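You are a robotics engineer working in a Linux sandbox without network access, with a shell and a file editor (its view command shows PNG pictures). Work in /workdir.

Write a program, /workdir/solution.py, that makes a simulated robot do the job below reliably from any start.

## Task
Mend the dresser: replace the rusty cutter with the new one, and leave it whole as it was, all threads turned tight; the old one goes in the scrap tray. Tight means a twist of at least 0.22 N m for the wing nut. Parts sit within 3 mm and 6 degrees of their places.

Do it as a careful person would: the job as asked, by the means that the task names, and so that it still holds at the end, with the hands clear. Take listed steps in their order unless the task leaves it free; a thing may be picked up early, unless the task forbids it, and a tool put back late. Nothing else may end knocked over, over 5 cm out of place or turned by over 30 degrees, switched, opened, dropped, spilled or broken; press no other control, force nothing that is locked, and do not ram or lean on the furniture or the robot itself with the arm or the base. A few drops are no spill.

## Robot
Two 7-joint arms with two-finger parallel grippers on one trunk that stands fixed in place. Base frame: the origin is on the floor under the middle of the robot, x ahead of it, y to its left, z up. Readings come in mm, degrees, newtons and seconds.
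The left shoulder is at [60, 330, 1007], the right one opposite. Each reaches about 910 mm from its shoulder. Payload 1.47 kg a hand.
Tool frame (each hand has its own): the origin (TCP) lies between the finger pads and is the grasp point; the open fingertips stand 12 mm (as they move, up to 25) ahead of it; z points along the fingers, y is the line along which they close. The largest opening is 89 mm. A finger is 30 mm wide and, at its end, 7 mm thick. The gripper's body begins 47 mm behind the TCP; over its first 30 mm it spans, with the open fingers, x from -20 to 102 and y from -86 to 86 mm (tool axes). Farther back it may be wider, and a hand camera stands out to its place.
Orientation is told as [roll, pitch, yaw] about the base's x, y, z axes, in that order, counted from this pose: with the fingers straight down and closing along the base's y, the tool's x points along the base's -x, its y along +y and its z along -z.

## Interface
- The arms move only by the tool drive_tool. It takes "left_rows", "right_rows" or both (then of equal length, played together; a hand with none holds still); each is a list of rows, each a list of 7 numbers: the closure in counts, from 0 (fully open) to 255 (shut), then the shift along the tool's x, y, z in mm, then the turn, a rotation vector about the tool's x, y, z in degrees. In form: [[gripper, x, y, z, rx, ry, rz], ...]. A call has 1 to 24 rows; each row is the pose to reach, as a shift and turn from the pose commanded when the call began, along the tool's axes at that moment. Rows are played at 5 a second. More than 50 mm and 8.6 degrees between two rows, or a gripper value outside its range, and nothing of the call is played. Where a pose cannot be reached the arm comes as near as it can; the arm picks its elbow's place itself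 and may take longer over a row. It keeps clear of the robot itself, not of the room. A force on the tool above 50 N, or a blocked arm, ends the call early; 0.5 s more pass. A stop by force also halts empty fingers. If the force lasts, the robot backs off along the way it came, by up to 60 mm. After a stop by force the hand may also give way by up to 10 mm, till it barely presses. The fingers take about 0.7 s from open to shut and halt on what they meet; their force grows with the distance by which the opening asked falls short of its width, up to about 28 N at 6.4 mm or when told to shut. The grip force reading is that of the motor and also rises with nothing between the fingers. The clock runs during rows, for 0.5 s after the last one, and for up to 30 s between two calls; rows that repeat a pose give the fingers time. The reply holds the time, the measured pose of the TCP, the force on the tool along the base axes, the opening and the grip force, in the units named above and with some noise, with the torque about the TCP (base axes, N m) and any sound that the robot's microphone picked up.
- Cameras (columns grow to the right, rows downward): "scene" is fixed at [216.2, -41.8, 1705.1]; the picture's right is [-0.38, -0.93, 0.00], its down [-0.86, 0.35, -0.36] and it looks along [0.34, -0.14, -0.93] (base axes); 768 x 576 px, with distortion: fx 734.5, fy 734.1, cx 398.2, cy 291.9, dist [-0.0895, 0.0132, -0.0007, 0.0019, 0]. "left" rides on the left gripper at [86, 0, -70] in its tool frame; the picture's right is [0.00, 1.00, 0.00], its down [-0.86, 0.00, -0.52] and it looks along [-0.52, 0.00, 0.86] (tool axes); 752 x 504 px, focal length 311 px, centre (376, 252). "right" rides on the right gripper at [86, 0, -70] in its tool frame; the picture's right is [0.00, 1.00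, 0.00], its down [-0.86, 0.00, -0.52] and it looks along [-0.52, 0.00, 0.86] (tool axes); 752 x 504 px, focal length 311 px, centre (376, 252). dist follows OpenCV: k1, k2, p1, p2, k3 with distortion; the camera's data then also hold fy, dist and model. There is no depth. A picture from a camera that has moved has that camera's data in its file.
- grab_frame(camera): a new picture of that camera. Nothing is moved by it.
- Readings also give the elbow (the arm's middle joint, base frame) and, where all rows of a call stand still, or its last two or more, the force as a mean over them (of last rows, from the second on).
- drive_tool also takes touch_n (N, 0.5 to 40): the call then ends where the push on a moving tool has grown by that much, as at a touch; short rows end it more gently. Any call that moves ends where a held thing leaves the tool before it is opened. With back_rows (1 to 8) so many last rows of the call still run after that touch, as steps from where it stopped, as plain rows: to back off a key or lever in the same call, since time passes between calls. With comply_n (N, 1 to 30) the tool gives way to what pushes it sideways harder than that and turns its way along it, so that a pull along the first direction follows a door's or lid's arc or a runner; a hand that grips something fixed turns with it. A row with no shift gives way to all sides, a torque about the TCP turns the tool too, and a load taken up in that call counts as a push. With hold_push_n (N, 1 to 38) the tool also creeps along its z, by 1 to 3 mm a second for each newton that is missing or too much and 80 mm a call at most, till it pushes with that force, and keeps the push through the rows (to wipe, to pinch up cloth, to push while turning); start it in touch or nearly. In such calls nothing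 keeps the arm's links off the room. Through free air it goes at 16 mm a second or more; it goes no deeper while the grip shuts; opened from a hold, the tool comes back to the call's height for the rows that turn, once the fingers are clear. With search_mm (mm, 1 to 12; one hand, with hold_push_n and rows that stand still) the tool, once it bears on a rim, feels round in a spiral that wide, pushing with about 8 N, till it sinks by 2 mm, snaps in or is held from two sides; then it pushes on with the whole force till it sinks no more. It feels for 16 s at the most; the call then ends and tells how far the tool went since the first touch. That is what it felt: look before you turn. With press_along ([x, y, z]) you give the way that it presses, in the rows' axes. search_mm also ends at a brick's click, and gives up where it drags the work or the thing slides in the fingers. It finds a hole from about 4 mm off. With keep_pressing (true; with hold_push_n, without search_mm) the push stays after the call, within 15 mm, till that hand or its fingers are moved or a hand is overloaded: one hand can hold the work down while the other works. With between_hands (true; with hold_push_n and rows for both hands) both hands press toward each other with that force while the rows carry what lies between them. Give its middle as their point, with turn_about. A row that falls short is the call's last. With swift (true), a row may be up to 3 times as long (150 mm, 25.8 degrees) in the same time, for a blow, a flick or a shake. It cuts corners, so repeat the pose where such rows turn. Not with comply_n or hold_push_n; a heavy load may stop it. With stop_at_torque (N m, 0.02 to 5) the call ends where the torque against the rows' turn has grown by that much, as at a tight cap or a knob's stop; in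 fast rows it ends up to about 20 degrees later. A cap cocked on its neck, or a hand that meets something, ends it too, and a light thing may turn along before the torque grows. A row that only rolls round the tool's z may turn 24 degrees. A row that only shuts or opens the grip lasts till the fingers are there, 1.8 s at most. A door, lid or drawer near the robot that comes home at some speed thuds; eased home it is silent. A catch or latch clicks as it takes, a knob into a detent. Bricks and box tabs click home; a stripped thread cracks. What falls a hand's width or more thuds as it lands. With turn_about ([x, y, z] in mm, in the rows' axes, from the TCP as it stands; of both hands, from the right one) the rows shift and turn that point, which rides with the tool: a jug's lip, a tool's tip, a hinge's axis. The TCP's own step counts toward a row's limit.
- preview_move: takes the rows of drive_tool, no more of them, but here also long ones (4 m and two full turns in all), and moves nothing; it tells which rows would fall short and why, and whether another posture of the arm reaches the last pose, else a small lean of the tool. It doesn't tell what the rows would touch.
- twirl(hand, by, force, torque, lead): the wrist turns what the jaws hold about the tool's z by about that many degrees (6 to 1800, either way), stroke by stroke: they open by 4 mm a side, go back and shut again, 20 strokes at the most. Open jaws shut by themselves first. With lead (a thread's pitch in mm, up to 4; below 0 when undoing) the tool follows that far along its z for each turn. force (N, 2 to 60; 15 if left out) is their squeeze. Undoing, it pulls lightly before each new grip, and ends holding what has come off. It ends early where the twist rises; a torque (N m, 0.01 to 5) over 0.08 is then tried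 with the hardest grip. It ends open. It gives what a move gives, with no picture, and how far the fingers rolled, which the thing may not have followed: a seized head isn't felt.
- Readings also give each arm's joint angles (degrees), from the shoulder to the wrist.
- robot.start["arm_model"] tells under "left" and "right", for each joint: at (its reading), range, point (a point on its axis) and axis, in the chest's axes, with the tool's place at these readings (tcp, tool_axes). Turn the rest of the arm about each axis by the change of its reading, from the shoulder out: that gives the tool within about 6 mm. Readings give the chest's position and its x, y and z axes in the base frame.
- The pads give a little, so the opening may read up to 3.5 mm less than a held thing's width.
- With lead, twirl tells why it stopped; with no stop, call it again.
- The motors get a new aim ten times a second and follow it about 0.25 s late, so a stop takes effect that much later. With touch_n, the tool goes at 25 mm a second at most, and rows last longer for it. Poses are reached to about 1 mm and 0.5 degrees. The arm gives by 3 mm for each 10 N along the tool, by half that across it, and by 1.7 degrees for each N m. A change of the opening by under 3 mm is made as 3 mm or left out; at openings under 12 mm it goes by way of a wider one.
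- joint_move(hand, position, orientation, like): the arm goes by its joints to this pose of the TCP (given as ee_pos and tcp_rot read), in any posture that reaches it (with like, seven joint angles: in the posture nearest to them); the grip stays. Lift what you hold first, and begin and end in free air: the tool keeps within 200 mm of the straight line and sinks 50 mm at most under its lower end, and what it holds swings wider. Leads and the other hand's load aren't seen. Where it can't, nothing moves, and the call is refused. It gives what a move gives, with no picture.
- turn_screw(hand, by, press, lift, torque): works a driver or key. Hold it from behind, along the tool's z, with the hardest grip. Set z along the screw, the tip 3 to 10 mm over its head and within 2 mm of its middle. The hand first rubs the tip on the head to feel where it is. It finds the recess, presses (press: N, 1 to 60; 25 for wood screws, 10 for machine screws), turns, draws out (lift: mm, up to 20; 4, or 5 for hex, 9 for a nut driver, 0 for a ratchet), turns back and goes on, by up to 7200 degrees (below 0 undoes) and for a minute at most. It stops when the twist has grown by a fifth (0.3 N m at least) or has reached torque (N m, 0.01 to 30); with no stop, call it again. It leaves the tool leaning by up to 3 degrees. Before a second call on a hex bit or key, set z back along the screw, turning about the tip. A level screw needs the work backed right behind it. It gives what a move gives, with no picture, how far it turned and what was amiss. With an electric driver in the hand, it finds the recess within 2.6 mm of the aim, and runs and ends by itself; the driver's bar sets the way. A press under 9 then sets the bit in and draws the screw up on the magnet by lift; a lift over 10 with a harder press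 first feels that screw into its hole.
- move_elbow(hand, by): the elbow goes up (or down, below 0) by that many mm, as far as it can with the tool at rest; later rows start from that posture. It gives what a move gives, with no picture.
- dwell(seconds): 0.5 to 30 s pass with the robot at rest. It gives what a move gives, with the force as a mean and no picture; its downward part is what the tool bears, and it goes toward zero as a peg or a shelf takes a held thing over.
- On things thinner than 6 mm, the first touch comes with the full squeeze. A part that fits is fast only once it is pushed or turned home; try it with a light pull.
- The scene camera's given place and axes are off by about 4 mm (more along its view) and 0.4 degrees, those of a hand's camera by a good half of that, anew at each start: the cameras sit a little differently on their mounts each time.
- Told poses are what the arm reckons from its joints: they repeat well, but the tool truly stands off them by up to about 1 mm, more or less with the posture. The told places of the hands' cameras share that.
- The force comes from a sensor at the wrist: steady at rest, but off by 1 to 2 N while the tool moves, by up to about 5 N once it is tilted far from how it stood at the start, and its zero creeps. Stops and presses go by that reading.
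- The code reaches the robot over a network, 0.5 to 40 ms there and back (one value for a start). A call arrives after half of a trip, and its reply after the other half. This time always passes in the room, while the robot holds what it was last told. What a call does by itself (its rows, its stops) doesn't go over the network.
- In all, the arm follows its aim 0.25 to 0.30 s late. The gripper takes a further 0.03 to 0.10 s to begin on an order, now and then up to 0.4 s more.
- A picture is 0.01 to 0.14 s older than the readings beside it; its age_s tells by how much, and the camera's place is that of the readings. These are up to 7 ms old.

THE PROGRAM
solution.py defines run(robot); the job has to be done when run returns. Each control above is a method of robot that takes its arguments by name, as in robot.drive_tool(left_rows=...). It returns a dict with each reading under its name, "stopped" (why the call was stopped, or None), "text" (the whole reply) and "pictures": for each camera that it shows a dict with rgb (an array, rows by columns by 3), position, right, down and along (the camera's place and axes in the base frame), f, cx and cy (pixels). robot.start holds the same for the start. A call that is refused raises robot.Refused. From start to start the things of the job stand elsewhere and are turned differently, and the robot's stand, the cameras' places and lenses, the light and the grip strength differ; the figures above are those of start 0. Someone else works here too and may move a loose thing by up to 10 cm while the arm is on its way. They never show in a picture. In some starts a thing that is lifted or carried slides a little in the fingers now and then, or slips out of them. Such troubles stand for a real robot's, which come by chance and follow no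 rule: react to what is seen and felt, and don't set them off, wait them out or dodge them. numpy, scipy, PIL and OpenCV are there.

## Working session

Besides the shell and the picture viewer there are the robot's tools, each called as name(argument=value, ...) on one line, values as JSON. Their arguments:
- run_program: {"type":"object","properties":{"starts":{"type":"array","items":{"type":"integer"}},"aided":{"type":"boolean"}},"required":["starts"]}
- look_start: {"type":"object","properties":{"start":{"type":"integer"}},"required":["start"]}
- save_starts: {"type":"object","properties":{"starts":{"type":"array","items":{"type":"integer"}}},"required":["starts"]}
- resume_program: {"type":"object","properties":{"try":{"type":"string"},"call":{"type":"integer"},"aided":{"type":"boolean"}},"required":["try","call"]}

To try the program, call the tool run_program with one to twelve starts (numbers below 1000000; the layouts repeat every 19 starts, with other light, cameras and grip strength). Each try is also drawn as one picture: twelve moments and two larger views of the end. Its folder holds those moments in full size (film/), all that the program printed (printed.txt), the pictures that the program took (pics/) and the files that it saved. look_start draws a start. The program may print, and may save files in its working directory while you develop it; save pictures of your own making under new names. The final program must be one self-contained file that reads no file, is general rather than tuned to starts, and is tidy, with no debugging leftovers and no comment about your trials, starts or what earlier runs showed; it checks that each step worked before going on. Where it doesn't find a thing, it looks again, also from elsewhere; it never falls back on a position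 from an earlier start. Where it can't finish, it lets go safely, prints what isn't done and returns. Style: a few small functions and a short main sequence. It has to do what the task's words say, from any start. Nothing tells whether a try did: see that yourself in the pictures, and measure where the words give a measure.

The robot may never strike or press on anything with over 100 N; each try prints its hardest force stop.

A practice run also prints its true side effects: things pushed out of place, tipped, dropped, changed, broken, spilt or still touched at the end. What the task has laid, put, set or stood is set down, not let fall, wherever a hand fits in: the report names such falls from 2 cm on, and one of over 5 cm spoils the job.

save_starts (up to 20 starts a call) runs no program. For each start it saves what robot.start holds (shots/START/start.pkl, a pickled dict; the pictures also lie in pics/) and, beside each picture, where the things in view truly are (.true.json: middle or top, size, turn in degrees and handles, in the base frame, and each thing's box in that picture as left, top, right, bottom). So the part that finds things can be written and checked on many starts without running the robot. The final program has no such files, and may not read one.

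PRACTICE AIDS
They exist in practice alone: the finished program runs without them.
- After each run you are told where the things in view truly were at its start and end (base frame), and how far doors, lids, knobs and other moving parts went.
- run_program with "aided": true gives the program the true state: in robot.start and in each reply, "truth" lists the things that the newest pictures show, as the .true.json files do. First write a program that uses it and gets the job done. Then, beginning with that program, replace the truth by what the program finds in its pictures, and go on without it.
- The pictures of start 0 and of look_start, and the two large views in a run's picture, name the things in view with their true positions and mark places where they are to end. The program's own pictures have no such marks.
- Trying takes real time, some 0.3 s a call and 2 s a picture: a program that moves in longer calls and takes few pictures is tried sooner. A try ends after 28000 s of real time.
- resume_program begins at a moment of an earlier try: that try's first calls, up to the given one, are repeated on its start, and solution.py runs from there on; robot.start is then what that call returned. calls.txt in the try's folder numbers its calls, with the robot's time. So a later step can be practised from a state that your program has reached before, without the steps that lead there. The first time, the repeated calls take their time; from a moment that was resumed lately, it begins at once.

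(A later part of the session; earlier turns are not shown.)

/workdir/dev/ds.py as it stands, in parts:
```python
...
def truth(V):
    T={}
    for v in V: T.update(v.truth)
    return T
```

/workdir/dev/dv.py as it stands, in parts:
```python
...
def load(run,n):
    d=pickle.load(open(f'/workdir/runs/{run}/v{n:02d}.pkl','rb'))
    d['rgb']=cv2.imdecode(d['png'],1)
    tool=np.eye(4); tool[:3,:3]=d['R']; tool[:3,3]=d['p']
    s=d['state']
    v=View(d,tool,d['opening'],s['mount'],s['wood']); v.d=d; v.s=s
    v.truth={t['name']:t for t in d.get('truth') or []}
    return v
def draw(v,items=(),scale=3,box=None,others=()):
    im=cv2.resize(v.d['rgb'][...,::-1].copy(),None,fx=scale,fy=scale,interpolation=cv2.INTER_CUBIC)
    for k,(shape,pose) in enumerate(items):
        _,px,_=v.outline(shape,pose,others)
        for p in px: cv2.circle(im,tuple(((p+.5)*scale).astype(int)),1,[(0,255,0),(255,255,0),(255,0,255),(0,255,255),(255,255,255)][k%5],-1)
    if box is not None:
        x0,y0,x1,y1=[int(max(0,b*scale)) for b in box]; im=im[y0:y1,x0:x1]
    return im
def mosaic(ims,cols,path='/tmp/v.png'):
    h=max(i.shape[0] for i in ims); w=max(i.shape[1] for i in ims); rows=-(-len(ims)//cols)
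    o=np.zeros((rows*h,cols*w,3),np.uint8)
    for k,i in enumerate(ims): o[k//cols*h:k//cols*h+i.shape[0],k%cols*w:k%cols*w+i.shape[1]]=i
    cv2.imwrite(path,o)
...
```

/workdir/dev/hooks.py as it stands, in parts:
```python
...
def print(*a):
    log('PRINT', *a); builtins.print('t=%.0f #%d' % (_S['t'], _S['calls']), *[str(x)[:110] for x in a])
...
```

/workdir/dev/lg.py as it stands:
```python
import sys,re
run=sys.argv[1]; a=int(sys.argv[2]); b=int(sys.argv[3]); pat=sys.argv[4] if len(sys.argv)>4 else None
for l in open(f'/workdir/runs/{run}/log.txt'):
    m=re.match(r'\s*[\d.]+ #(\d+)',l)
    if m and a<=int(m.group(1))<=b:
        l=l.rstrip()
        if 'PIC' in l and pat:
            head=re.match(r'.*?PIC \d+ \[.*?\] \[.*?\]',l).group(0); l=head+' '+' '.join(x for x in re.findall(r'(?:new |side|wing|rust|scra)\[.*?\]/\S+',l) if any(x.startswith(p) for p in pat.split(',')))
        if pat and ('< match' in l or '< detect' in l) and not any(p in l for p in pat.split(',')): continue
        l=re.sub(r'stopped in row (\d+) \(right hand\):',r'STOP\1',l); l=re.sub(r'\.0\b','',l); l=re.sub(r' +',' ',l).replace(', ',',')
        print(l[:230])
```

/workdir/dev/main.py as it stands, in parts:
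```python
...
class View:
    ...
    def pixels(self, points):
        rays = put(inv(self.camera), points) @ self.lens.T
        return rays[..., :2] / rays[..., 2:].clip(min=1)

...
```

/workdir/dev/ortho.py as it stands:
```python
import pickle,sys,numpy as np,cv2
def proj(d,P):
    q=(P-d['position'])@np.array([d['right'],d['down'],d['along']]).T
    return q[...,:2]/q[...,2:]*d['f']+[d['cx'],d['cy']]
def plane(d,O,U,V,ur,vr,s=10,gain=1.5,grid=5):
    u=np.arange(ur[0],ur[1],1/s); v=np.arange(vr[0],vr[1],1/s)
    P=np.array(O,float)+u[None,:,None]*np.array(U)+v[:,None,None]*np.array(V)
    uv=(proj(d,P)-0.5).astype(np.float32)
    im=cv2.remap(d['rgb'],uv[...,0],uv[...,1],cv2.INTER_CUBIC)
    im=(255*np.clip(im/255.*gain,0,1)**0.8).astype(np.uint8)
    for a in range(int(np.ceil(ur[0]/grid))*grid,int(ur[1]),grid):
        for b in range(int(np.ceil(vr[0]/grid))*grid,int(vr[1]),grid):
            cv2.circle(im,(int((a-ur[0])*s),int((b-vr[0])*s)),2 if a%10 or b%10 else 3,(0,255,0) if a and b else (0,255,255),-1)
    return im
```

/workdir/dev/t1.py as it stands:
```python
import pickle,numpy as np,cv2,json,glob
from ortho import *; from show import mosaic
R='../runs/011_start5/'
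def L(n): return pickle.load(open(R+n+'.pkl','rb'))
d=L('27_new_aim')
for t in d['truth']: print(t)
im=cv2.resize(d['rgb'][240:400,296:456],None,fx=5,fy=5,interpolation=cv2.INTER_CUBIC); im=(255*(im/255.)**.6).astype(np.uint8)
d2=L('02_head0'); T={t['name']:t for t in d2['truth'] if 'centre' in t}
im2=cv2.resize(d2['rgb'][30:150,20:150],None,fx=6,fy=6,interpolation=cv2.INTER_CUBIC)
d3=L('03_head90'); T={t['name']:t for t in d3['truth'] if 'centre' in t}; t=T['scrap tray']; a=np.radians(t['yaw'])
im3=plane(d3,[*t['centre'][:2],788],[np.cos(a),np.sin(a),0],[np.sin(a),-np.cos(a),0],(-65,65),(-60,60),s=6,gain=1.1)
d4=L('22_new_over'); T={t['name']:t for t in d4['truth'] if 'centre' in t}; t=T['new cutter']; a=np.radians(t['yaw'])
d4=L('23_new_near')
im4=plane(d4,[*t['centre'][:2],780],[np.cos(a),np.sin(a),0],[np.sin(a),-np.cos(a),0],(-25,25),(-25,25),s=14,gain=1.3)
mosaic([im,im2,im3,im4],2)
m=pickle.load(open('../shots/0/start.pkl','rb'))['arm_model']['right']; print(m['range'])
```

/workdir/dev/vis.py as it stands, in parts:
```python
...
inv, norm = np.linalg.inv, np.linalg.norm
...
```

run_program(starts=[22,23])

```text
start 22: the program ran to its end; ended at 449 s after 224 calls; force stops 0; side effects: none; picture: runs/020_start22/film.png
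truly, at the start (base frame, mm): new cutter middle [493.0, -265.0, 770.0], turned 41.0 degrees; side plate middle [610.0, -180.0, 828.0], turned -90.0 degrees; wing nut middle [610.0, -198.0, 842.0], turned -90.0 degrees; rusty cutter middle [610.0, -198.0, 814.0], turned -90.0 degrees; scrap tray top [649.0, -292.0, 764.0], turned 89.0 degrees; scrap tray middle [649.0, -292.0, 774.0], turned 89.0 degrees; microfibre cloth middle [621.0, 229.0, 763.0], its own corners [[447.0, 390.0, 763.0], [462.0, 66.0, 764.0], [785.0, 75.0, 763.0], [770.0, 398.0, 765.0]], 100% lying open
truly, at the end (base frame, mm): new cutter middle [610.0, -198.0, 814.0], turned -68.0 degrees; side plate middle [610.0, -180.0, 828.0], turned -90.0 degrees; wing nut middle [610.0, -198.0, 842.0], turned -137.0 degrees; rusty cutter middle [649.0, -294.0, 774.0], turned 30.0 degrees; scrap tray top [649.0, -292.0, 764.0], turned 89.0 degrees; scrap tray middle [649.0, -292.0, 774.0], turned 89.0 degrees; leaflet middle [822.0, -177.0, 893.0], turned -92.0 degrees; microfibre cloth middle [621.0, 229.0, 763.0], its own corners [[447.0, 390.0, 763.0], [462.0, 66.0, 764.0], [785.0, 75.0, 763.0], [770.0, 398.0, 765.0]], 100% lying open
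Setback: the wing nut slipped from the fingers
The dresser is mended.

start 23: the program ran to its end; ended at 634 s after 231 calls; force stops 0; side effects: wd worn on the floor; wd worn was dropped, not set down; picture: runs/020_start23/film.png
truly, at the start (base frame, mm): new cutter middle [345.0, -265.0, 770.0], turned 177.0 degrees; side plate middle [510.0, -130.0, 828.0], turned -90.0 degrees; wing nut middle [510.0, -148.0, 842.0], turned -90.0 degrees; rusty cutter middle [510.0, -148.0, 814.0], turned -90.0 degrees; scrap tray top [525.0, -265.0, 764.0], turned -172.0 degrees; leaflet middle [762.0, -104.0, 893.0], turned -89.0 degrees; scrap tray middle [525.0, -265.0, 774.0], turned -172.0 degrees; microfibre cloth middle [521.0, 279.0, 763.0], its own corners [[347.0, 440.0, 763.0], [362.0, 116.0, 764.0], [685.0, 125.0, 763.0], [670.0, 448.0, 765.0]], 100% lying open
truly, at the end (base frame, mm): new cutter middle [345.0, -265.0, 770.0], turned 177.0 degrees; side plate middle [379.0, 2.0, 764.0], turned -75.0 degrees; wing nut middle [408.0, -98.0, 770.0], turned 118.0 degrees; rusty cutter middle [481.0, -290.0, 10.0], turned -89.0 degrees; scrap tray top [525.0, -267.0, 764.0], turned -172.0 degrees; scrap tray middle [525.0, -267.0, 774.0], turned -172.0 degrees; leaflet middle [762.0, -104.0, 893.0], turned -89.0 degrees; microfibre cloth middle [521.0, 279.0, 763.0], its own corners [[347.0, 440.0, 763.0], [362.0, 116.0, 764.0], [685.0, 125.0, 763.0], [670.0, 448.0, 765.0]], 100% lying open
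Setback: the rusty cutter slipped from the fingers
Setback: the rusty cutter is not in sight
Setback: the rusty cutter is not in sight
Setback: the rusty cutter is not in sight
Setback: the rusty cutter is not in sight
Setback: the rusty cutter is not in sight
Setback: the rusty cutter is not in sight
Not done: put the rusty cutter in the scrap tray; fit the new cutter; put the side plate back; screw the wing nut on tight
```

View /workdir/runs/020_start23/film.png

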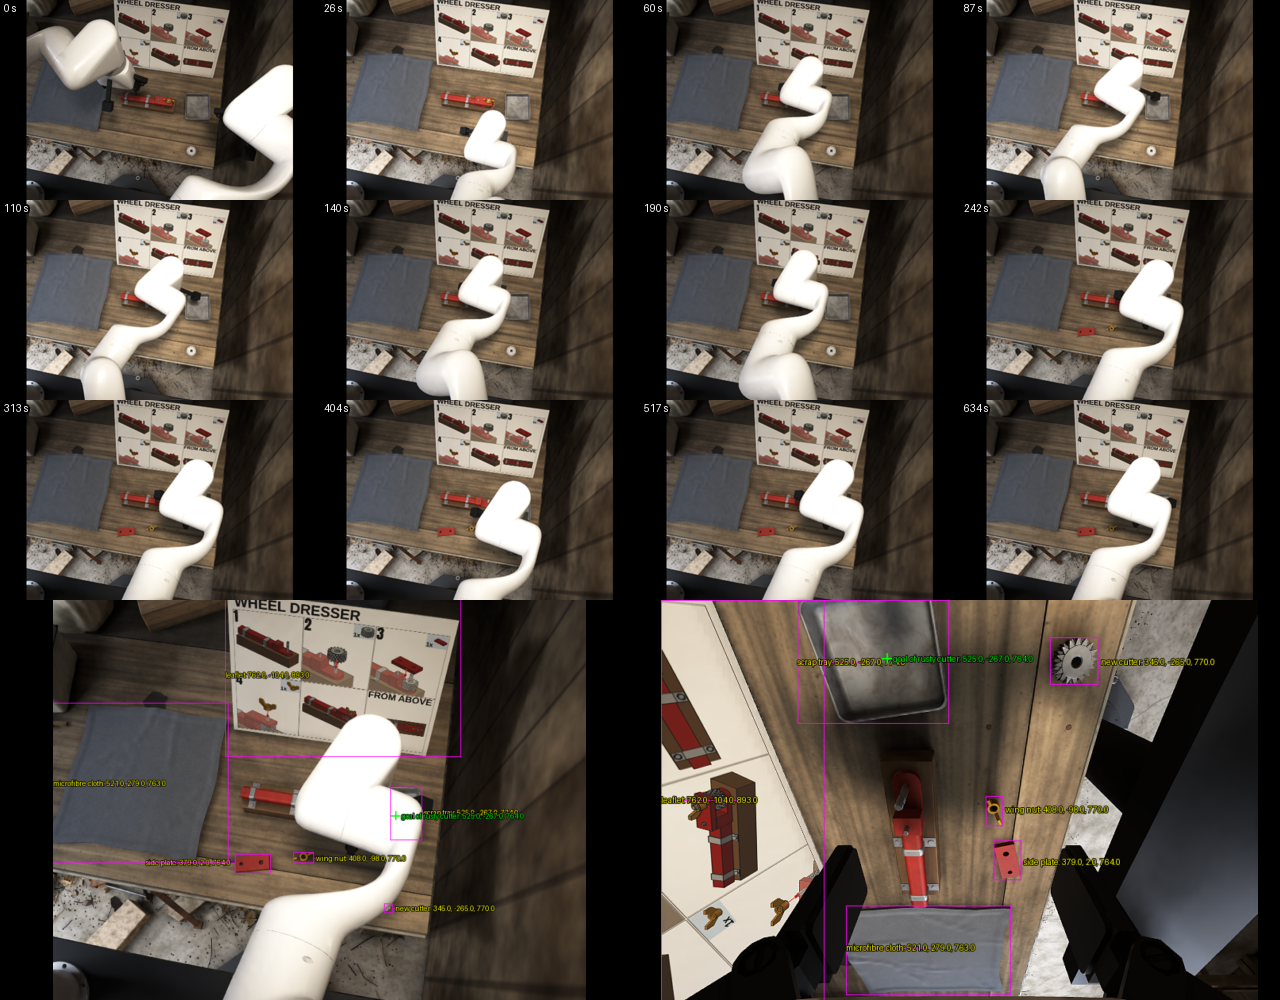

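```bash
cd /workdir/runs/020_start23; ls; ls pics | head -40; sed -n 95,135p calls.txt | cut -c1-220
```

```text
calls.txt
film
film.png
pics
printed.txt
solution.py
000_left.json
000_left.png
000_right.json
000_right.png
000_scene.json
000_scene.png
005_right.json
005_right.png
007_right.json
007_right.png
010_right.json
010_right.png
022_right.json
022_right.png
024_right.json
024_right.png
116_right.json
116_right.png
129_right.json
129_right.png
141_right.json
141_right.png
143_right.json
143_right.png
146_right.json
146_right.png
148_right.json
148_right.png
151_right.json
151_right.png
153_right.json
153_right.png
156_right.json
156_right.png
158_right.json
158_right.png
160_right.json
160_right.png
163_right.json
163_right.png
95 192.6 s drive_tool
96 194.0 s drive_tool
97 196.2 s drive_tool
98 198.1 s joint_move
99 202.7 s drive_tool
100 205.4 s drive_tool
101 206.6 s drive_tool
102 208.4 s drive_tool
103 208.4 s grab_frame
104 212.2 s joint_move
105 214.2 s drive_tool
106 217.4 s drive_tool
107 219.3 s drive_tool
108 222.1 s drive_tool
109 223.4 s joint_move
110 224.8 s drive_tool
111 225.8 s joint_move
112 227.2 s drive_tool
113 227.3 s grab_frame
114 234.8 s joint_move
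115 234.8 s grab_frame
116 241.8 s joint_move
117 241.8 s grab_frame
118 249.6 s joint_move
119 249.6 s grab_frame
120 256.5 s joint_move
121 256.5 s grab_frame
122 263.9 s joint_move
123 263.9 s grab_frame
124 272.1 s joint_move
125 272.2 s grab_frame
126 279.2 s joint_move
127 279.2 s grab_frame
128 286.2 s joint_move
129 286.3 s grab_frame
130 292.7 s joint_move
131 292.7 s grab_frame
132 299.7 s joint_move
133 299.7 s grab_frame
134 305.5 s joint_move
135 305.6 s grab_frame
```

```bash
cd /workdir/runs; for s in 0 2 7 9 15 21; do echo "== $s"; cut -c1-170 019_start$s/printed.txt | head -14; done
```

```text
== 0
t=224 #110 0 wing nut is no longer betw [ 511. -124.  788.] found ([544.0, -54.0, 770.0], 0)
t=349 #168 4 wing nut slipped from the  [538. -72. 896.] found ([543.0, -78.0, 770.0], 0)
t=395 #187 5 new cutter does not come t [ 470. -175.  798.] LOST ([470.0, -178.0, 770.0], 0)
t=408 #193 6 thing is in the hand's way [544. -76. 819.] found ([543.0, -78.0, 770.0], 0)
t=421 #198 7 thing is in the hand's way [544. -75. 806.] found ([543.0, -78.0, 770.0], 0)
t=483 #223 9 thing is in the hand's way [549. -60. 814.] found ([548.0, -61.0, 770.0], 0)
t=496 #229 10 thing is in the hand's way [549. -59. 814.] found ([549.0, -61.0, 770.0], 0)
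t=548 #251 12 thing is in the hand's way [550. -59. 814.] found ([549.0, -61.0, 770.0], 0)
t=562 #257 13 thing is in the hand's way [549. -59. 814.] found ([548.0, -61.0, 770.0], 0)
t=614 #280 15 thing is in the hand's way [549. -59. 814.] found ([549.0, -60.0, 770.0], 0)
t=627 #286 16 thing is in the hand's way [550. -58. 813.] found ([549.0, -60.0, 770.0], 0)
t=679 #309 18 thing is in the hand's way [549. -58. 814.] found ([549.0, -60.0, 770.0], 0)
t=690 #314 19 thing is in the hand's way [550. -58. 814.] found ([549.0, -60.0, 770.0], 0)
t=736 #335 21 thing is in the hand's way [549. -58. 813.] found ([549.0, -59.0, 770.0], 0)
== 2
t=440 #195 4 wing nut slipped from the  [ 479. -198.  895.] LOST ([485.0, -174.0, 767.0], 121)
t=640 #282 10 new cutter slipped from th [ 398. -268.  834.] found ([400.0, -270.0, 770.0], 0)
t=698 #309 12 new cutter slipped from th [ 398. -268.  831.] found ([407.0, -266.0, 770.0], 0)
t=726 #321 13 side plate slipped from th [ 559. -228.  895.] found ([446.0, -120.0, 764.0], 180)
t=920 #405 19 side plate slipped from th [ 409. -108.  834.] found ([410.0, -109.0, 764.0], 180)
t=946 #418 20 new cutter slipped from th [ 399. -267.  857.] found ([420.0, -269.0, 770.0], 0)
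t=1169 #515 27 side plate slipped from th [ 429. -107.  853.] found ([431.0, -109.0, 764.0], 180)
== 7
t=469 #212 7 side plate slipped from th [ 471. -201.  896.] found ([496.0, -257.0, 764.0], 180)
t=595 #269 11 side plate slipped from th [ 497. -258.  870.] found ([496.0, -258.0, 764.0], 180)
t=656 #297 13 new cutter slipped from th [ 584. -152.  899.] found ([557.0, -108.0, 770.0], 0)
t=779 #348 17 new cutter is no longer be [ 558. -110.  788.] found ([557.0, -108.0, 770.0], 0)
t=896 #399 21 new cutter is no longer be [ 558. -110.  788.] found ([557.0, -108.0, 770.0], 0)
t=994 #445 24 wing nut slipped from the  [ 462. -201.  876.] found ([460.0, -198.0, 770.0], 0)
t=1010 #451 25 new cutter is no longer be [ 557. -110.  788.] found ([557.0, -108.0, 770.0], 0)
== 9
t=268 #131 1 new cutter slipped from th [ 528. -283.  902.] found ([500.0, -313.0, 770.0], 0)
t=356 #174 4 wing nut slipped from the  [ 412. -209.  895.] found ([412.0, -221.0, 770.0], 0)
t=383 #186 5 new cutter slipped from th [ 500. -314.  827.] found ([502.0, -320.0, 770.0], 0)
t=688 #325 14 wing nut slipped from the  [472. -69. 842.] found ([456.0, -89.0, 767.0], 121)
t=732 #344 15 side plate does not come t [431. -99. 796.] LOST ([400.0, -147.0, 764.0], 0)
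t=840 #373 16 new cutter is no longer be [ 412. -260.  787.] LOST ([411.0, -262.0, 770.0], 0)
t=1032 #421 17 wing nut is not in sight [ 506. -289.  970.] LOST ([458.0, -86.0, 768.0], 90)
== 15
t=354 #168 4 wing nut is no longer betw [ 588. -228.  786.] found ([589.0, -228.0, 770.0], 0)
t=403 #188 6 wing nut is no longer betw [ 588. -228.  787.] found ([589.0, -228.0, 770.0], 0)
t=448 #209 8 wing nut is no longer betw [ 588. -227.  787.] found ([589.0, -228.0, 770.0], 0)
t=497 #229 10 wing nut is no longer betw [ 588. -228.  787.] found ([589.0, -228.0, 770.0], 0)
t=542 #249 12 wing nut is no longer betw [ 587. -227.  786.] found ([589.0, -228.0, 770.0], 0)
t=591 #270 14 wing nut is no longer betw [ 588. -228.  787.] found ([589.0, -228.0, 770.0], 0)
t=636 #292 16 wing nut is no longer betw [ 588. -227.  787.] found ([589.0, -228.0, 770.0], 0)
t=658 #304 17 new cutter slipped from th [ 499. -287.  843.] found ([497.0, -294.0, 770.0], 0)
t=678 #311 18 wing nut is no longer betw [ 588. -227.  787.] found ([589.0, -228.0, 770.0], 0)
t=722 #332 20 wing nut is no longer betw [ 588. -228.  787.] found ([589.0, -228.0, 770.0], 0)
t=745 #345 21 new cutter slipped from th [ 495. -294.  859.] found ([500.0, -262.0, 770.0], 0)
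t=763 #352 22 wing nut is no longer betw [ 588. -228.  787.] found ([589.0, -228.0, 770.0], 0)
t=786 #363 23 side plate slipped from th [ 538. -129.  895.] found ([538.0, -129.0, 764.0], 0)
t=804 #370 24 wing nut is no longer betw [ 587. -228.  786.] found ([589.0, -228.0, 770.0], 0)
== 21
t=725 #330 15 side plate slipped from th [ 545. -208.  896.] found ([409.0, -335.0, 764.0], 180)
```

```bash
cd /workdir/dev; cat > /tmp/a.py <<'E'
from dv import *
import glob
ims=[]
for run in ('019_start2','019_start7','019_start21'):
    got={0:None,180:None}
    for f in sorted(glob.glob(f'/workdir/runs/{run}/v*.pkl'),key=lambda f:int(f.split('/v')[-1][:-4])):
        n=int(f.split('/v')[-1][:-4]); d=pickle.load(open(f,'rb'))
        t={t['name']:t for t in d.get('truth') or []}.get('side plate')
        if not t or t['centre'][2]>770 or t['tilt'] not in got: continue
        dist=np.linalg.norm(np.array(t['centre'])-d['position'])
        if got[t['tilt']] is None or dist<got[t['tilt']][0]: got[t['tilt']]=(dist,n)
    print(run,got)
    for k in got:
        v=load(run,got[k][1]); c=v.pixels(np.array(v.truth['side plate']['centre'],float))
        ims.append(cv2.resize(draw(v,scale=1,box=(c[0]-130,c[1]-130,c[0]+130,c[1]+130)),None,fx=1.9,fy=1.9,interpolation=cv2.INTER_CUBIC))
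mosaic([ims[i] for i in (0,2,4,1,3,5)],3)
E
PYTHONPATH=. python3 /tmp/a.py
```

```text
Traceback (most recent call last):
  File "/tmp/a.py", line 1, in <module>
    from dv import *
  File "/workdir/dev/dv.py", line 1, in <module>
    import pickle, sys, numpy as np, cv2
ModuleNotFoundError: No module named 'cv2'
```

View /tmp/v.png

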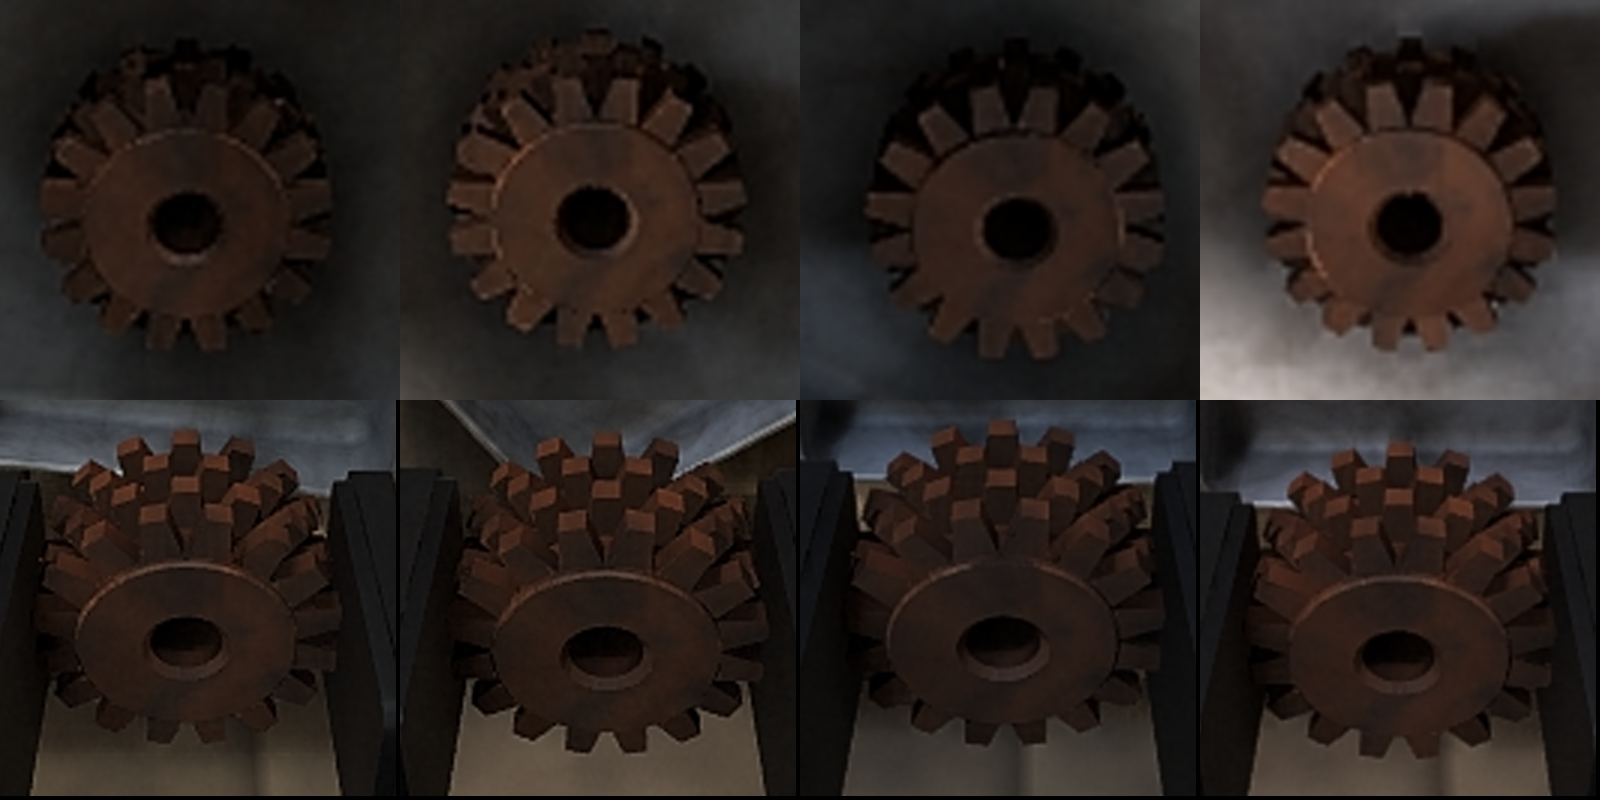

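```bash
cd /workdir/dev; echo $PYTHONPATH; cp /tmp/a.py t1.py; python3 t1.py
```

```text
019_start2 {0: (np.float64(98.5859016289855), 9), 180: (np.float64(113.15392171727851), 60)}Traceback (most recent call last):
  File "/workdir/dev/t1.py", line 15, in <module>
    ims.append(cv2.resize(draw(v,scale=1,box=(c[0]-130,c[1]-130,c[0]+130,c[1]+130)),None,fx=1.9,fy=1.9,interpolation=cv2.INTER_CUBIC))
               ~~~~~~~~~~^^^^^^^^^^^^^^^^^^^^^^^^^^^^^^^^^^^^^^^^^^^^^^^^^^^^^^^^^^^^^^^^^^^^^^^^^^^^^^^^^^^^^^^^^^^^^^^^^^^^^^^^^^^^
cv2.error: OpenCV(4.12.0) /io/opencv/modules/imgproc/src/resize.cpp:4208: error: (-215:Assertion failed) !ssize.empty() in function 'resize'
```

View /tmp/v.png

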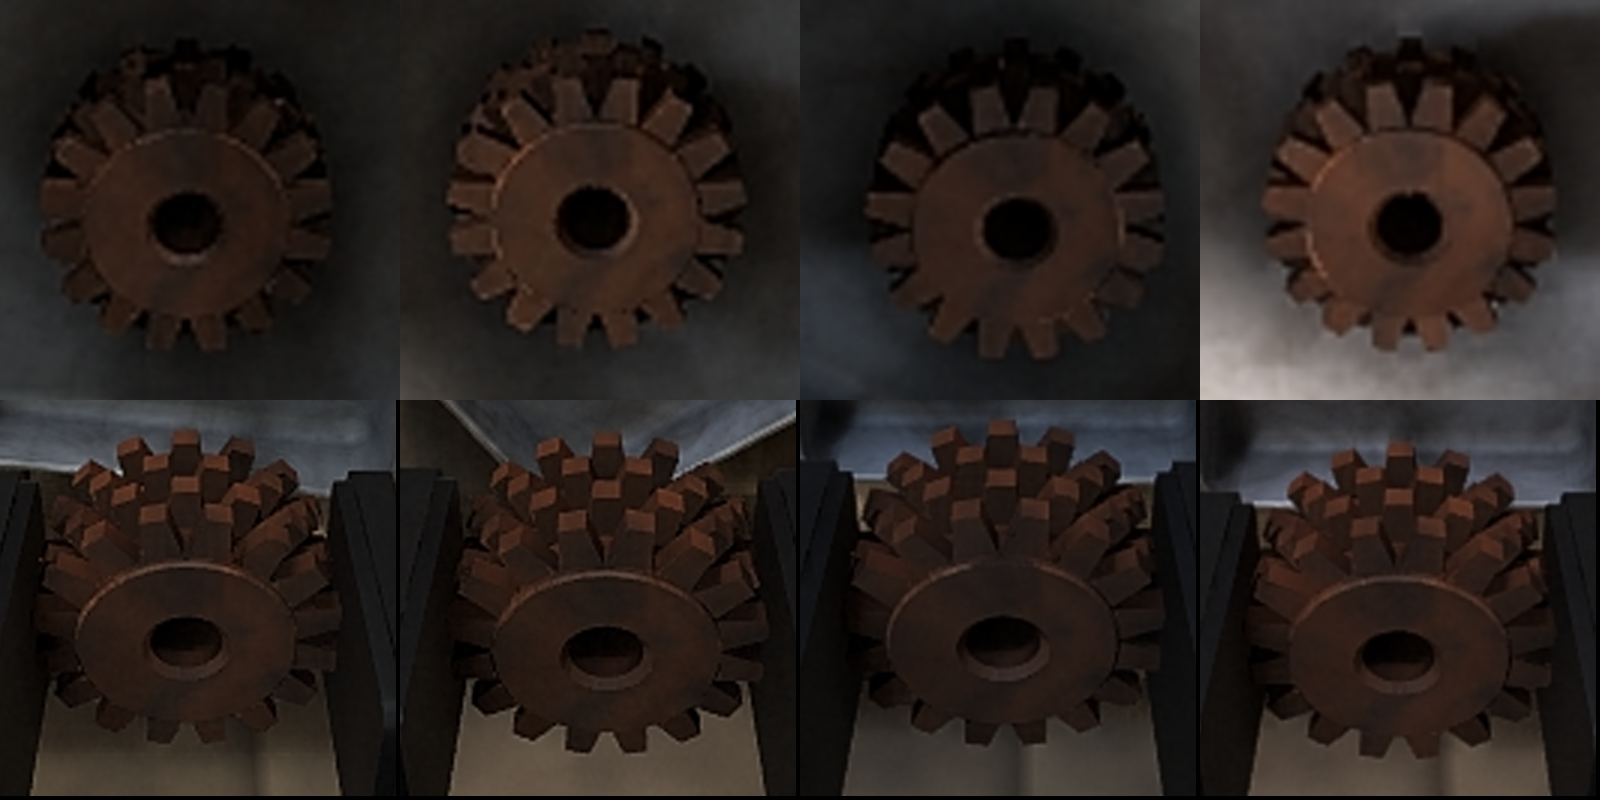

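```bash
cd /workdir/dev; cat > t1.py <<'E'
from dv import *
import glob
ims=[]
for run in ('019_start2','019_start7','019_start21'):
    got={0:None,180:None}
    for f in sorted(glob.glob(f'/workdir/runs/{run}/v*.pkl'),key=lambda f:int(f.split('/v')[-1][:-4])):
        n=int(f.split('/v')[-1][:-4]); d=pickle.load(open(f,'rb'))
        t={t['name']:t for t in d.get('truth') or []}.get('side plate')
        if not t or t['centre'][2]>770 or t['tilt'] not in got: continue
        r=np.array(t['centre'])-d['position']; dist=np.linalg.norm(r)
        if r@d['along']/dist<.85: continue
        if got[t['tilt']] is None or dist<got[t['tilt']][0]: got[t['tilt']]=(dist,n)
    print(run,got)
    for k in got:
        v=load(run,got[k][1]); c=v.pixels(np.array(v.truth['side plate']['centre'],float))
        ims.append(cv2.resize(draw(v,scale=1,box=(c[0]-120,c[1]-120,c[0]+120,c[1]+120)),None,fx=1.7,fy=1.7,interpolation=cv2.INTER_CUBIC))
mosaic([ims[i] for i in (0,2,4,1,3,5)],3)
E
python3 t1.py && echo ok
```

```text
019_start2 {0: (np.float64(124.78802025835653), 18), 180: (np.float64(126.47723115248846), 81)}
019_start7 {0: (np.float64(124.84478363151581), 18), 180: (np.float64(103.1676790472675), 33)}
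019_start21 {0: (np.float64(124.10684912606557), 54), 180: (np.float64(94.10212537450998), 69)}
ok
```

View /tmp/v.png

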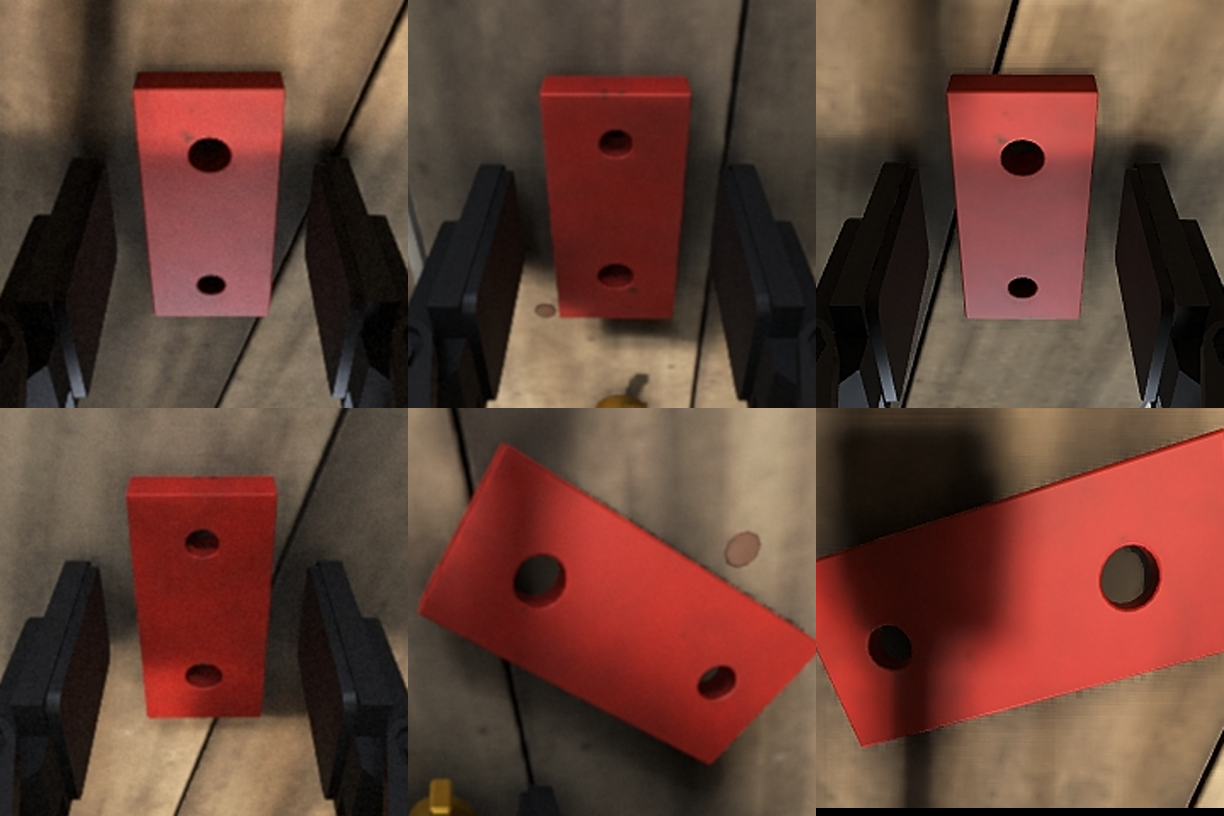

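```bash
cd /workdir/dev; python3 lg.py 019_start0 171 190 new; echo; python3 lg.py 019_start9 328 346 side
```

```text
 357.8 #171 . joint [469.8,-175.6,894.9] [-0.2,0.1,-105] F [0.1,0.6,0.3] M 0 o 88.8 el -154
 359.2 #172 . drive [471,-176,894.8] [-0.2,0.1,-105.5] F [0.4,0.5,0] M 0 o 53.5 el -154
 364.2 #173 . drive {'touch_n': 6} [470,-175.4,788] [-0.2,0,-105.5] F [0.2,0.5,0.3] M 0 o 53.5 el -129
 364.2 #174 PIC 23 [470,-175.4,788] [-0.2,0,-105.5] new [470,-178,770]/149/0
 364.2 #174 < match . new cutter = (0.58,<[ 470.5 -176.2 760.1] y35.7 t0>)
 366.3 #175 . drive [470.6,-175.7,788.1] [-0.1,0,-105.1] F [0.4,0.4,0.1] M 0.01 o 36.3 el -129
 370.5 #176 . drive [470.5,-175.5,895.3] [-0.1,0.1,-105.1] F [0.4,0.5,-1] M 0.01 o 36.3 el -157
 370.5 #176 < take = True
 372 #177 . joint [610.7,-146.3,894.7] [0.2,-0.1,-96.5] F [0.4,0.2,-0.9] M 0.01 o 36.3 el -147
 372 #177 < free_spot . = [ 470.3 -176. 760.1]
 372 #177 > set_down . [ 470.3 -176. 760.1]
 374.1 #178 . joint [470.4,-175.7,894.6] [-0.1,-0.1,-105.1] F [0.5,0.3,-0.8] M 0 o 36.3 el -152
 378.7 #179 . drive {'touch_n': 6} [470.2,-175.4,799.7] [0,-0.2,-105.1] F [0.5,0.4,-0.7] M 0 o 36.3 el -135
 380 #180 . drive {'touch_n': 3} [470.3,-175.3,797.8] [0,-0.2,-105.1] F [0.5,0.3,0.5] M 0.01 o 36.3 el -131 STOP4 the force on the tool changed by as much as was asked; the commanded pose now lies on the row's line,as far along as
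 381.1 #181 . drive {'touch_n': 3} [470.3,-175.3,797.8] [0,-0.2,-105.1] F [0.6,0.3,0.3] M 0.01 o 36.3 el -131 STOP3 the force on the tool changed by as much as was asked; the commanded pose now lies on the row's line,as far along 
 382.2 #182 . drive {'touch_n': 3} [470.3,-175.3,797.8] [0,-0.2,-105.1] F [0.8,0.4,0.5] M 0.01 o 36.3 el -131 STOP3 the force on the tool changed by as much as was asked; the commanded pose now lies on the row's line,as far along 
 382.2 #182 > recover .
 386.2 #183 . drive [470.1,-175.3,895] [-0.1,-0.1,-105.1] F [0.5,0.3,-0.8] M 0 o 36.3 el -155
 386.2 #183 < free_spot . = [ 470.3 -176. 760.1]
 386.2 #183 > set_down . [ 470.3 -176. 760.1]
 391.3 #184 . drive {'touch_n': 6} [470.1,-175.1,799.3] [0,-0.2,-105.1] F [0.4,0.3,-0.8] M 0.01 o 36.3 el -134
 392.6 #185 . drive {'touch_n': 3} [470.2,-174.8,797.6] [-0.1,-0.1,-105.1] F [0.7,0.3,0.5] M 0.01 o 36.3 el -134 STOP4 the force on the tool changed by as much as was asked; the commanded pose now lies on the row's line,as far alo
 393.7 #186 . drive {'touch_n': 3} [470.1,-174.8,797.6] [-0.1,-0.1,-105.1] F [0.4,0.4,0.3] M 0.01 o 36.3 el -134 STOP3 the force on the tool changed by as much as was asked; the commanded pose now lies on the row's line,as far alo
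 394.8 #187 . drive {'touch_n': 3} [470.2,-174.8,797.6] [-0.1,-0.1,-105.1] F [0.6,0.3,0.3] M 0.02 o 36.3 el -134 STOP3 the force on the tool changed by as much as was asked; the commanded pose now lies on the row's line,as far alo
 394.8 #187 PRINT 5 new cutter does not come t [ 470. -175. 798.] LOST ([470,-178,770],0)
 394.8 #187 > take . wing nut
 394.8 #187 < choose_grip . wing nut <[542.9 -75.6 760.1] y160.9 t0> = (<[542.9 -75.6 787.2] y-19.1 t0>,33,17,True)
 396.6 #188 . drive [469.8,-175.2,895.1] [-0.1,-0.2,-105.1] F [0.8,0.2,-0.7] M 0 o 36.3 el -157
 398.9 #189 . joint [542.8,-75.1,895.2] [-0.1,0,-19.2] F [0.5,0.1,-0.7] M 0 o 36.3 el -132
 398.9 #190 PIC 24 [542.8,-75.1,895.2] [-0.1,0,-19.2] new [546,-77,867]/-125/0
 398.9 #190 < choose_grip . wing nut <[543.2 -75.7 760.1] y161.2 t0> = (<[543.2 -75.7 787.2] y-18.8 t0>,33,17,True)

 695 #328 . joint [401.8,-148.9,895] [0,-0.1,-74.8] F [-0.5,0.2,0] M -0.02 o 88.8 el -175
 696.4 #329 . drive [401.7,-148.9,894.9] [0,-0.1,-74.8] F [-0.3,0.2,-0.1] M -0.02 o 45.5 el -175
 701.3 #330 . drive {'touch_n': 6} [401,-148.4,785.7] [-0.1,-0.1,-74.8] F [-0.4,0.2,0.1] M -0.02 o 45.5 el -163
 701.3 #331 PIC 56 [401,-148.4,785.7] [-0.1,-0.1,-74.8] side[400,-147,764]/-75/0
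 701.3 #331 < match . side plate = (0.89,<[ 401.4 -148. 759.8] y-74.7 t0>)
 703.3 #332 . drive [400.9,-148.4,785.8] [0,-0.1,-74.8] F [-0.2,0.2,0.1] M -0.01 o 30 el -164
 707.6 #333 . drive [401.4,-148.8,894.7] [0,-0.1,-74.8] F [-0.4,0.1,-1.4] M -0.03 o 30 el -181
 707.6 #333 < take = True
 709.4 #334 . joint [560.7,-231,894.3] [0,-0.1,-89.9] F [-0.8,-0.1,-1] M -0.01 o 30 el -151
 709.4 #334 < free_spot . = [430.8 -98.7 759.8]
 709.4 #334 > set_down . [430.8 -98.7 759.8]
 711.4 #335 . joint [430.2,-99.7,894.8] [0,-0.1,-74.9] F [-0.2,0.1,-1.1] M -0.01 o 30 el -157
 716 #336 . drive {'touch_n': 6} [430.3,-99.4,798] [0,-0.2,-74.9] F [-0.4,0.2,-1.1] M -0.01 o 30 el -130
 717.2 #337 . drive {'touch_n': 3} [430.4,-99.5,797.4] [0,-0.2,-74.9] F [-0.9,-0.1,0.4] M -0.01 o 30 el -130 STOP3 the force on the tool changed by as much as was asked; the commanded pose now lies on the row's line,as far along a
 718.4 #338 . drive {'touch_n': 3} [430.6,-99.4,797] [0,-0.2,-74.9] F [-0.6,0,-0.1] M -0.01 o 30 el -130 STOP3 the force on the tool changed by as much as was asked; the commanded pose now lies on the row's line,as far along as t
 719.4 #339 . drive {'touch_n': 3} [430.6,-99.1,796.4] [0,-0.1,-74.9] F [-0.7,0.4,-0.4] M 0 o 30 el -130 STOP3 the force on the tool changed by as much as was asked; the commanded pose now lies on the row's line,as far along as t
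 719.4 #339 > recover .
 723.4 #340 . drive [430.5,-99.1,895] [0,-0.2,-74.9] F [-0.3,0.1,-1.2] M -0.02 o 30 el -161
 723.4 #340 < free_spot . = [430.8 -98.7 759.8]
 723.4 #340 > set_down . [430.8 -98.7 759.8]
 728.4 #341 . drive {'touch_n': 6} [430.5,-99.3,798.2] [-0.1,-0.2,-74.9] F [-0.3,-0.1,-1.1] M -0.01 o 30 el -133
 729.7 #342 . drive {'touch_n': 3} [430.1,-98.4,795.8] [0,-0.1,-74.9] F [-0.5,0.4,-0.4] M -0.01 o 30 el -132 STOP4 the force on the tool changed by as much as was asked; the commanded pose now lies on the row's line,as far along a
 730.9 #343 . drive {'touch_n': 3} [430.8,-99.3,795.1] [-0.1,-0.1,-74.9] F [-0.5,0.3,-0.8] M 0 o 30 el -132 STOP3 the force on the tool changed by as much as was asked; the commanded pose now lies on the row's line,as far along as
 731.9 #344 . drive {'touch_n': 3} [430.8,-99.1,795] [-0.1,-0.2,-74.9] F [0,0.2,-1.3] M -0.01 o 30 el -132 STOP3 the force on the tool changed by as much as was asked; the commanded pose now lies on the row's line,as far along as 
 731.9 #344 PRINT 15 side plate does not come t [431. -99. 796.] LOST ([400,-147,764],0)
 731.9 #344 > take . new cutter
 731.9 #344 < choose_grip . new cutter <[ 412.1 -261.2 759.8] y82.3 t0> = (<[ 412.1 -261.2 787.5] y-104.9 t0>,54,38,True)
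 734.4 #345 . drive [430,-99.1,894.9] [0,-0.1,-74.9] F [-0.2,0.2,-1.4] M -0.01 o 30 el -164
 735.7 #346 . joint [412,-261.7,894.9] [0,0.1,-104.7] F [-0.2,0.3,-1] M -0.01 o 30 el -168
```

```bash
cd /workdir/dev; python3 lg.py 019_start15 160 168 wing | cut -c1-200; echo; python3 lg.py 019_start7 343 348 new| cut -c1-200; echo; python3 lg.py 019_start0 105 110 wing| cut -c1-200; echo;  python3 lg.py 019_start0 191 193 wing| cut -c1-200; grep -c . /workdir/runs/019_start0/log.txt
```

```text
 338.4 #160 . drive [538.6,-128.8,895.2] [-0.1,0.1,105] F [0.4,0.2,0] M 0 o 41.6 el -122
 338.4 #161 PIC 19 [538.6,-128.8,895.2] [-0.1,0.1,105] wing[589,-228,770]/-15/0
 338.4 #161 < match . wing nut = (0.75,<[ 588.5 -228.2 759.8] y-15.4 t0>)
 338.4 #161 > take . wing nut
 338.4 #161 < choose_grip . wing nut <[ 588.5 -228.2 759.8] y-15.4 t0> = (<[ 588.5 -228.2 786.9] y164.6 t0>,33,17,True)
 341.7 #162 . joint [588.6,-227.9,894.8] [0.2,0,164.7] F [0.1,0.3,-0.2] M 0.03 o 41.6 el -152
 341.7 #163 PIC 20 [588.6,-227.9,894.8] [0.2,0,164.7] wing[589,-228,770]/-15/0
 341.7 #163 < match . wing nut = (0.67,<[ 587.9 -227.2 759.8] y-14.8 t0>)
 341.7 #163 < choose_grip . wing nut <[ 587.9 -227.2 759.8] y-14.8 t0> = (<[ 587.9 -227.2 786.9] y165.2 t0>,33,17,True)
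 344.5 #164 . joint [587.8,-226.9,894.6] [0.2,-0.1,165.1] F [0.3,0.2,-0.4] M 0.02 o 41.6 el -153
 345.7 #165 . drive [587.8,-226.9,894.6] [0.2,-0.1,165.1] F [0.3,0.2,-0.2] M 0.02 o 32.3 el -153
 350.7 #166 . drive {'touch_n': 6} [588.1,-227.6,786.5] [0.2,-0.1,165.1] F [0.2,0,0.1] M 0.01 o 32.3 el -132
 350.7 #167 PIC 21 [588.1,-227.6,786.5] [0.2,-0.1,165.1] wing[589,-228,770]/-15/0
 350.7 #167 > recover .
 353.6 #168 . drive [587.6,-227.5,895] [0.2,0,165.1] F [0.3,0.4,-0.3] M 0.02 o 32.3 el -150
 353.6 #168 PRINT 4 wing nut is no longer betw [ 588. -228. 786.] found ([589,-228,770],0)
 353.6 #168 > take . new cutter
 353.6 #168 < choose_grip . new cutter <[ 498.4 -288.5 759.8] y-13.5 t0> = (<[ 498.4 -288.5 787.5] y150.1 t0>,54,38,True)

 767.2 #343 . joint [557,-109.6,895] [0.1,0.2,-179.9] F [0.1,0.6,0.3] M 0 o 29.2 el -130
 767.2 #344 PIC 59 [557,-109.6,895] [0.1,0.2,-179.9] new [557,-108,770]/-46/0
 767.2 #344 < match . new cutter = (0.41,<[ 557.6 -110.1 760.3] y-1 t0>)
 767.2 #344 < choose_grip . new cutter <[ 557.6 -110.1 760.3] y-1 t0> = (<[ 557.6 -110.1 788. ] y-179.8 t0>,54,38,True)
 771 #345 . drive [557,-109.7,895] [0.1,0.3,-179.9] F [0.1,0.5,0.4] M 0 o 53.8 el -130
 776 #346 . drive {'touch_n': 6} [557.9,-110.3,787.6] [0.1,0.3,-179.9] F [-0.3,0.5,0.2] M 0.01 o 53.8 el -106
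 776 #347 PIC 60 [557.9,-110.3,787.6] [0.1,0.3,-179.9] new [557,-108,770]/-46/0
 776 #347 > recover .
 779 #348 . drive [557.4,-110.7,895.1] [0.1,0.3,-179.9] F [-0.1,0.8,-0.5] M 0 o 53.8 el -129
 779 #348 PRINT 17 new cutter is no longer be [ 558. -110. 788.] found ([557,-108,770],0)
 779 #348 > take . wing nut
 779 #348 < choose_grip . wing nut <[ 470.8 -202.9 760.3] y88.6 t0> = (<[ 470.8 -202.9 787.4] y88.6 t0>,33,17,True)

 210.7 #105 PIC 8 [510.3,-125.6,895.2] [-0.2,0,-48.1] wing[511,-126,770]/133/0
 210.7 #105 < match . wing nut = (0.66,<[ 511.1 -124.2 760.1] y132.5 t0>)
 210.7 #105 < choose_grip . wing nut <[ 511.1 -124.2 760.1] y132.5 t0> = (<[ 511.1 -124.2 787.2] y-47.5 t0>,33,17,True)
 213 #106 . joint [510.6,-124.2,895] [-0.2,0,-47.7] F [0.3,0.2,-0.1] M 0.02 o 41.6 el -141
 214.2 #107 . drive [510.6,-124.2,895.1] [-0.2,0,-47.7] F [0.2,0.2,-0.2] M 0.02 o 32.3 el -141
 219.2 #108 . drive {'touch_n': 6} [511.2,-124.4,787.6] [-0.2,-0.1,-47.7] F [0.1,0,-0.1] M 0.01 o 32.3 el -112
 219.2 #109 PIC 9 [511.2,-124.4,787.6] [-0.2,-0.1,-47.7] wing[544,-54,770]/170/0
 219.2 #109 < match . wing nut = (-0.48,<[ 508.8 -126.9 760.1] y140.7 t0>)
 219.2 #109 < match . wing nut = (0.72,<[546. -52.2 760.1] y169.7 t0>)
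 219.2 #109 < match . wing nut = (-1.00,<[ 610.5 -146.7 839.6] y-90.3 t0>)
 219.2 #109 < detect . . wing nut = (0.72,<[546. -52.2 760.1] y169.7 t0>)
 219.2 #109 > recover .
 223.9 #110 . drive [510.9,-123.7,895.6] [0,-0.1,-47.6] F [0.5,-0.3,-0.3] M 0 o 32.3 el -140
 223.9 #110 PRINT 0 wing nut is no longer betw [ 511. -124. 788.] found ([544,-54,770],0)
 223.9 #110 > take . new cutter
 223.9 #110 < choose_grip . new cutter <[ 465.3 -272.5 760.1] y5 t0> = (<[ 465.3 -272.5 787.8] y-135.3 t0>,54,38,True)

 401.9 #191 . drive [542.7,-75.5,894.9] [-0.1,0,-19.3] F [0.4,0.4,-0.7] M 0.01 o 36.3 el -132
 406 #192 . drive {'touch_n': 6} [544,-75.6,818.7] [-0.2,-0.2,-18.9] F [1.2,-0.4,1.6] M 0 o 36.3 el -112 STOP18 the force on the tool changed by as much as was asked; the commanded pose now lies on th
 406 #192 > recover .
 408.2 #193 . drive [543.2,-75.9,895] [-0.1,0,-18.8] F [0.5,0.3,-0.8] M 0.01 o 36.3 el -134
 408.2 #193 PRINT 6 thing is in the hand's way [544. -76. 819.] found ([543,-78,770],0)
 408.2 #193 > take . wing nut
 408.2 #193 < choose_grip . wing nut <[543.2 -75.7 760.1] y161.2 t0> = (<[543.2 -75.7 787.2] y-18.8 t0>,33,17,True)
808
```

```bash
cd /workdir/runs; for d in 018_*; do echo -n "$d: "; grep -h ' grasp ' $d/log.txt | sed 's/.*grasp //; s/ dresser.*//' | tr -s ' ' | tr '\n' ' ' | cut -c1-260; echo; done; grep -h "STOP\|stopped" 019_start0/log.txt | head -0; grep -ih "slid\|left the tool" 019_*/log.txt | grep -v PRINT | sed 's/.*el -[0-9]* //' | sort | uniq -c | sort -rn | head -5
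```

```text
018_start1: [ -1.2 0.8 -27.4 -0.1 -0.4 49.9] [ -0.4 0.9 -26.2 0.1 0.6 -0.1] [ 0.9 1.1 -26.7 -0.2 0.2 -180. ] 

018_start13: [ 0.8 -0.9 -28. -0.3 -0.5 56.5] [ 0.3 -0.7 -26.8 -0. 0.7 0.5] [ 1.2 -0.7 -28.4 -0.4 -0.4 179.7] 

018_start14: [ -0.9 -0.3 -27.2 -0.2 -0.7 56.2] [ -0.3 0.1 -26.2 0.1 0.4 -0.1] [ 0.4 -0.2 -27.3 -0.1 0.9 1. ] 

018_start15: [ -0.8 -0.8 -27.5 1. -0. -132. ] [ 0.9 -0.9 -26. -0.1 0.7 -0.1] [ 0.1 -1. -27.3 -2. 0.1 -179.4] 

018_start16: [ -0.7 -1.4 -26.3 -0. -0. -23.6] [ -0. -1.2 -26.2 0. 0.4 0.3] [ -0.1 -1.2 -26.4 -2.7 -0.1 -179.8] 

018_start17: [ -1.4 -1.4 -27.3 0.9 -0.1 -166.7] [ 0.9 -1.2 -26.4 0.1 0.9 0.1] [ 0.9 -1. -28. -0.1 -0.6 174.3] 

018_start18: [ -3.1 1. -25.8 0.2 -0.1 43.3] [ 0.7 1.1 -26.4 0.2 0.5 -0.1] [ 1.8 1.3 -27.1 -0.2 -0.5 179.5] 

018_start19: [ -1.4 -0.3 -26.7 -0.3 0.1 155.8] [ -0.1 -0.1 -25.9 -0. 1.1 0.1] [ 1.3 0.2 -28.1 0.1 -0.2 0.3] 

018_start20: [ 0.1 -0.6 -26.7 0.2 0. 49.4] [ 0.6 -0.8 -25.8 0. 1. 0.1] [ 1.1 -0.9 -26.8 0.5 -0. -179.3] 

018_start21: [ -2.1 -0.6 -27.4 -0.4 0.2 179.6] [ 0. -0.4 -26.8 0.1 0.3 0. ] [ -0.2 -0.8 -27.4 0.2 -0.2 -179.9] 

018_start3: [ -2.6 0.2 -28.3 0.1 -0.5 -9.9] [ -0.4 0.8 -27.2 0.3 0.9 -0.2] [ 2. 0.4 -27.4 -0. -0.5 179.3] 

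018_start6: [ -0.2 1. -27.1 -1.1 -0.4 125.8] [ 0.1 0.6 -25.9 0. 0.6 0.1] [ 1. 0.8 -27. 0.1 -0.8 -0.4] 

      4 stopped (right hand): the held thing left the tool; the commanded pose is now the measured one heard: thud
      3 stopped in row 12 (right hand): the held thing left the tool; the commanded pose is now the measured one
      2 stopped in row 8 (right hand): the held thing left the tool; the commanded pose is now the measured one
      2 stopped (right hand): the held thing left the tool; the commanded pose is now the measured one
      1 stopped in row 9 (right hand): the held thing left the tool; the commanded pose is now the measured one
```

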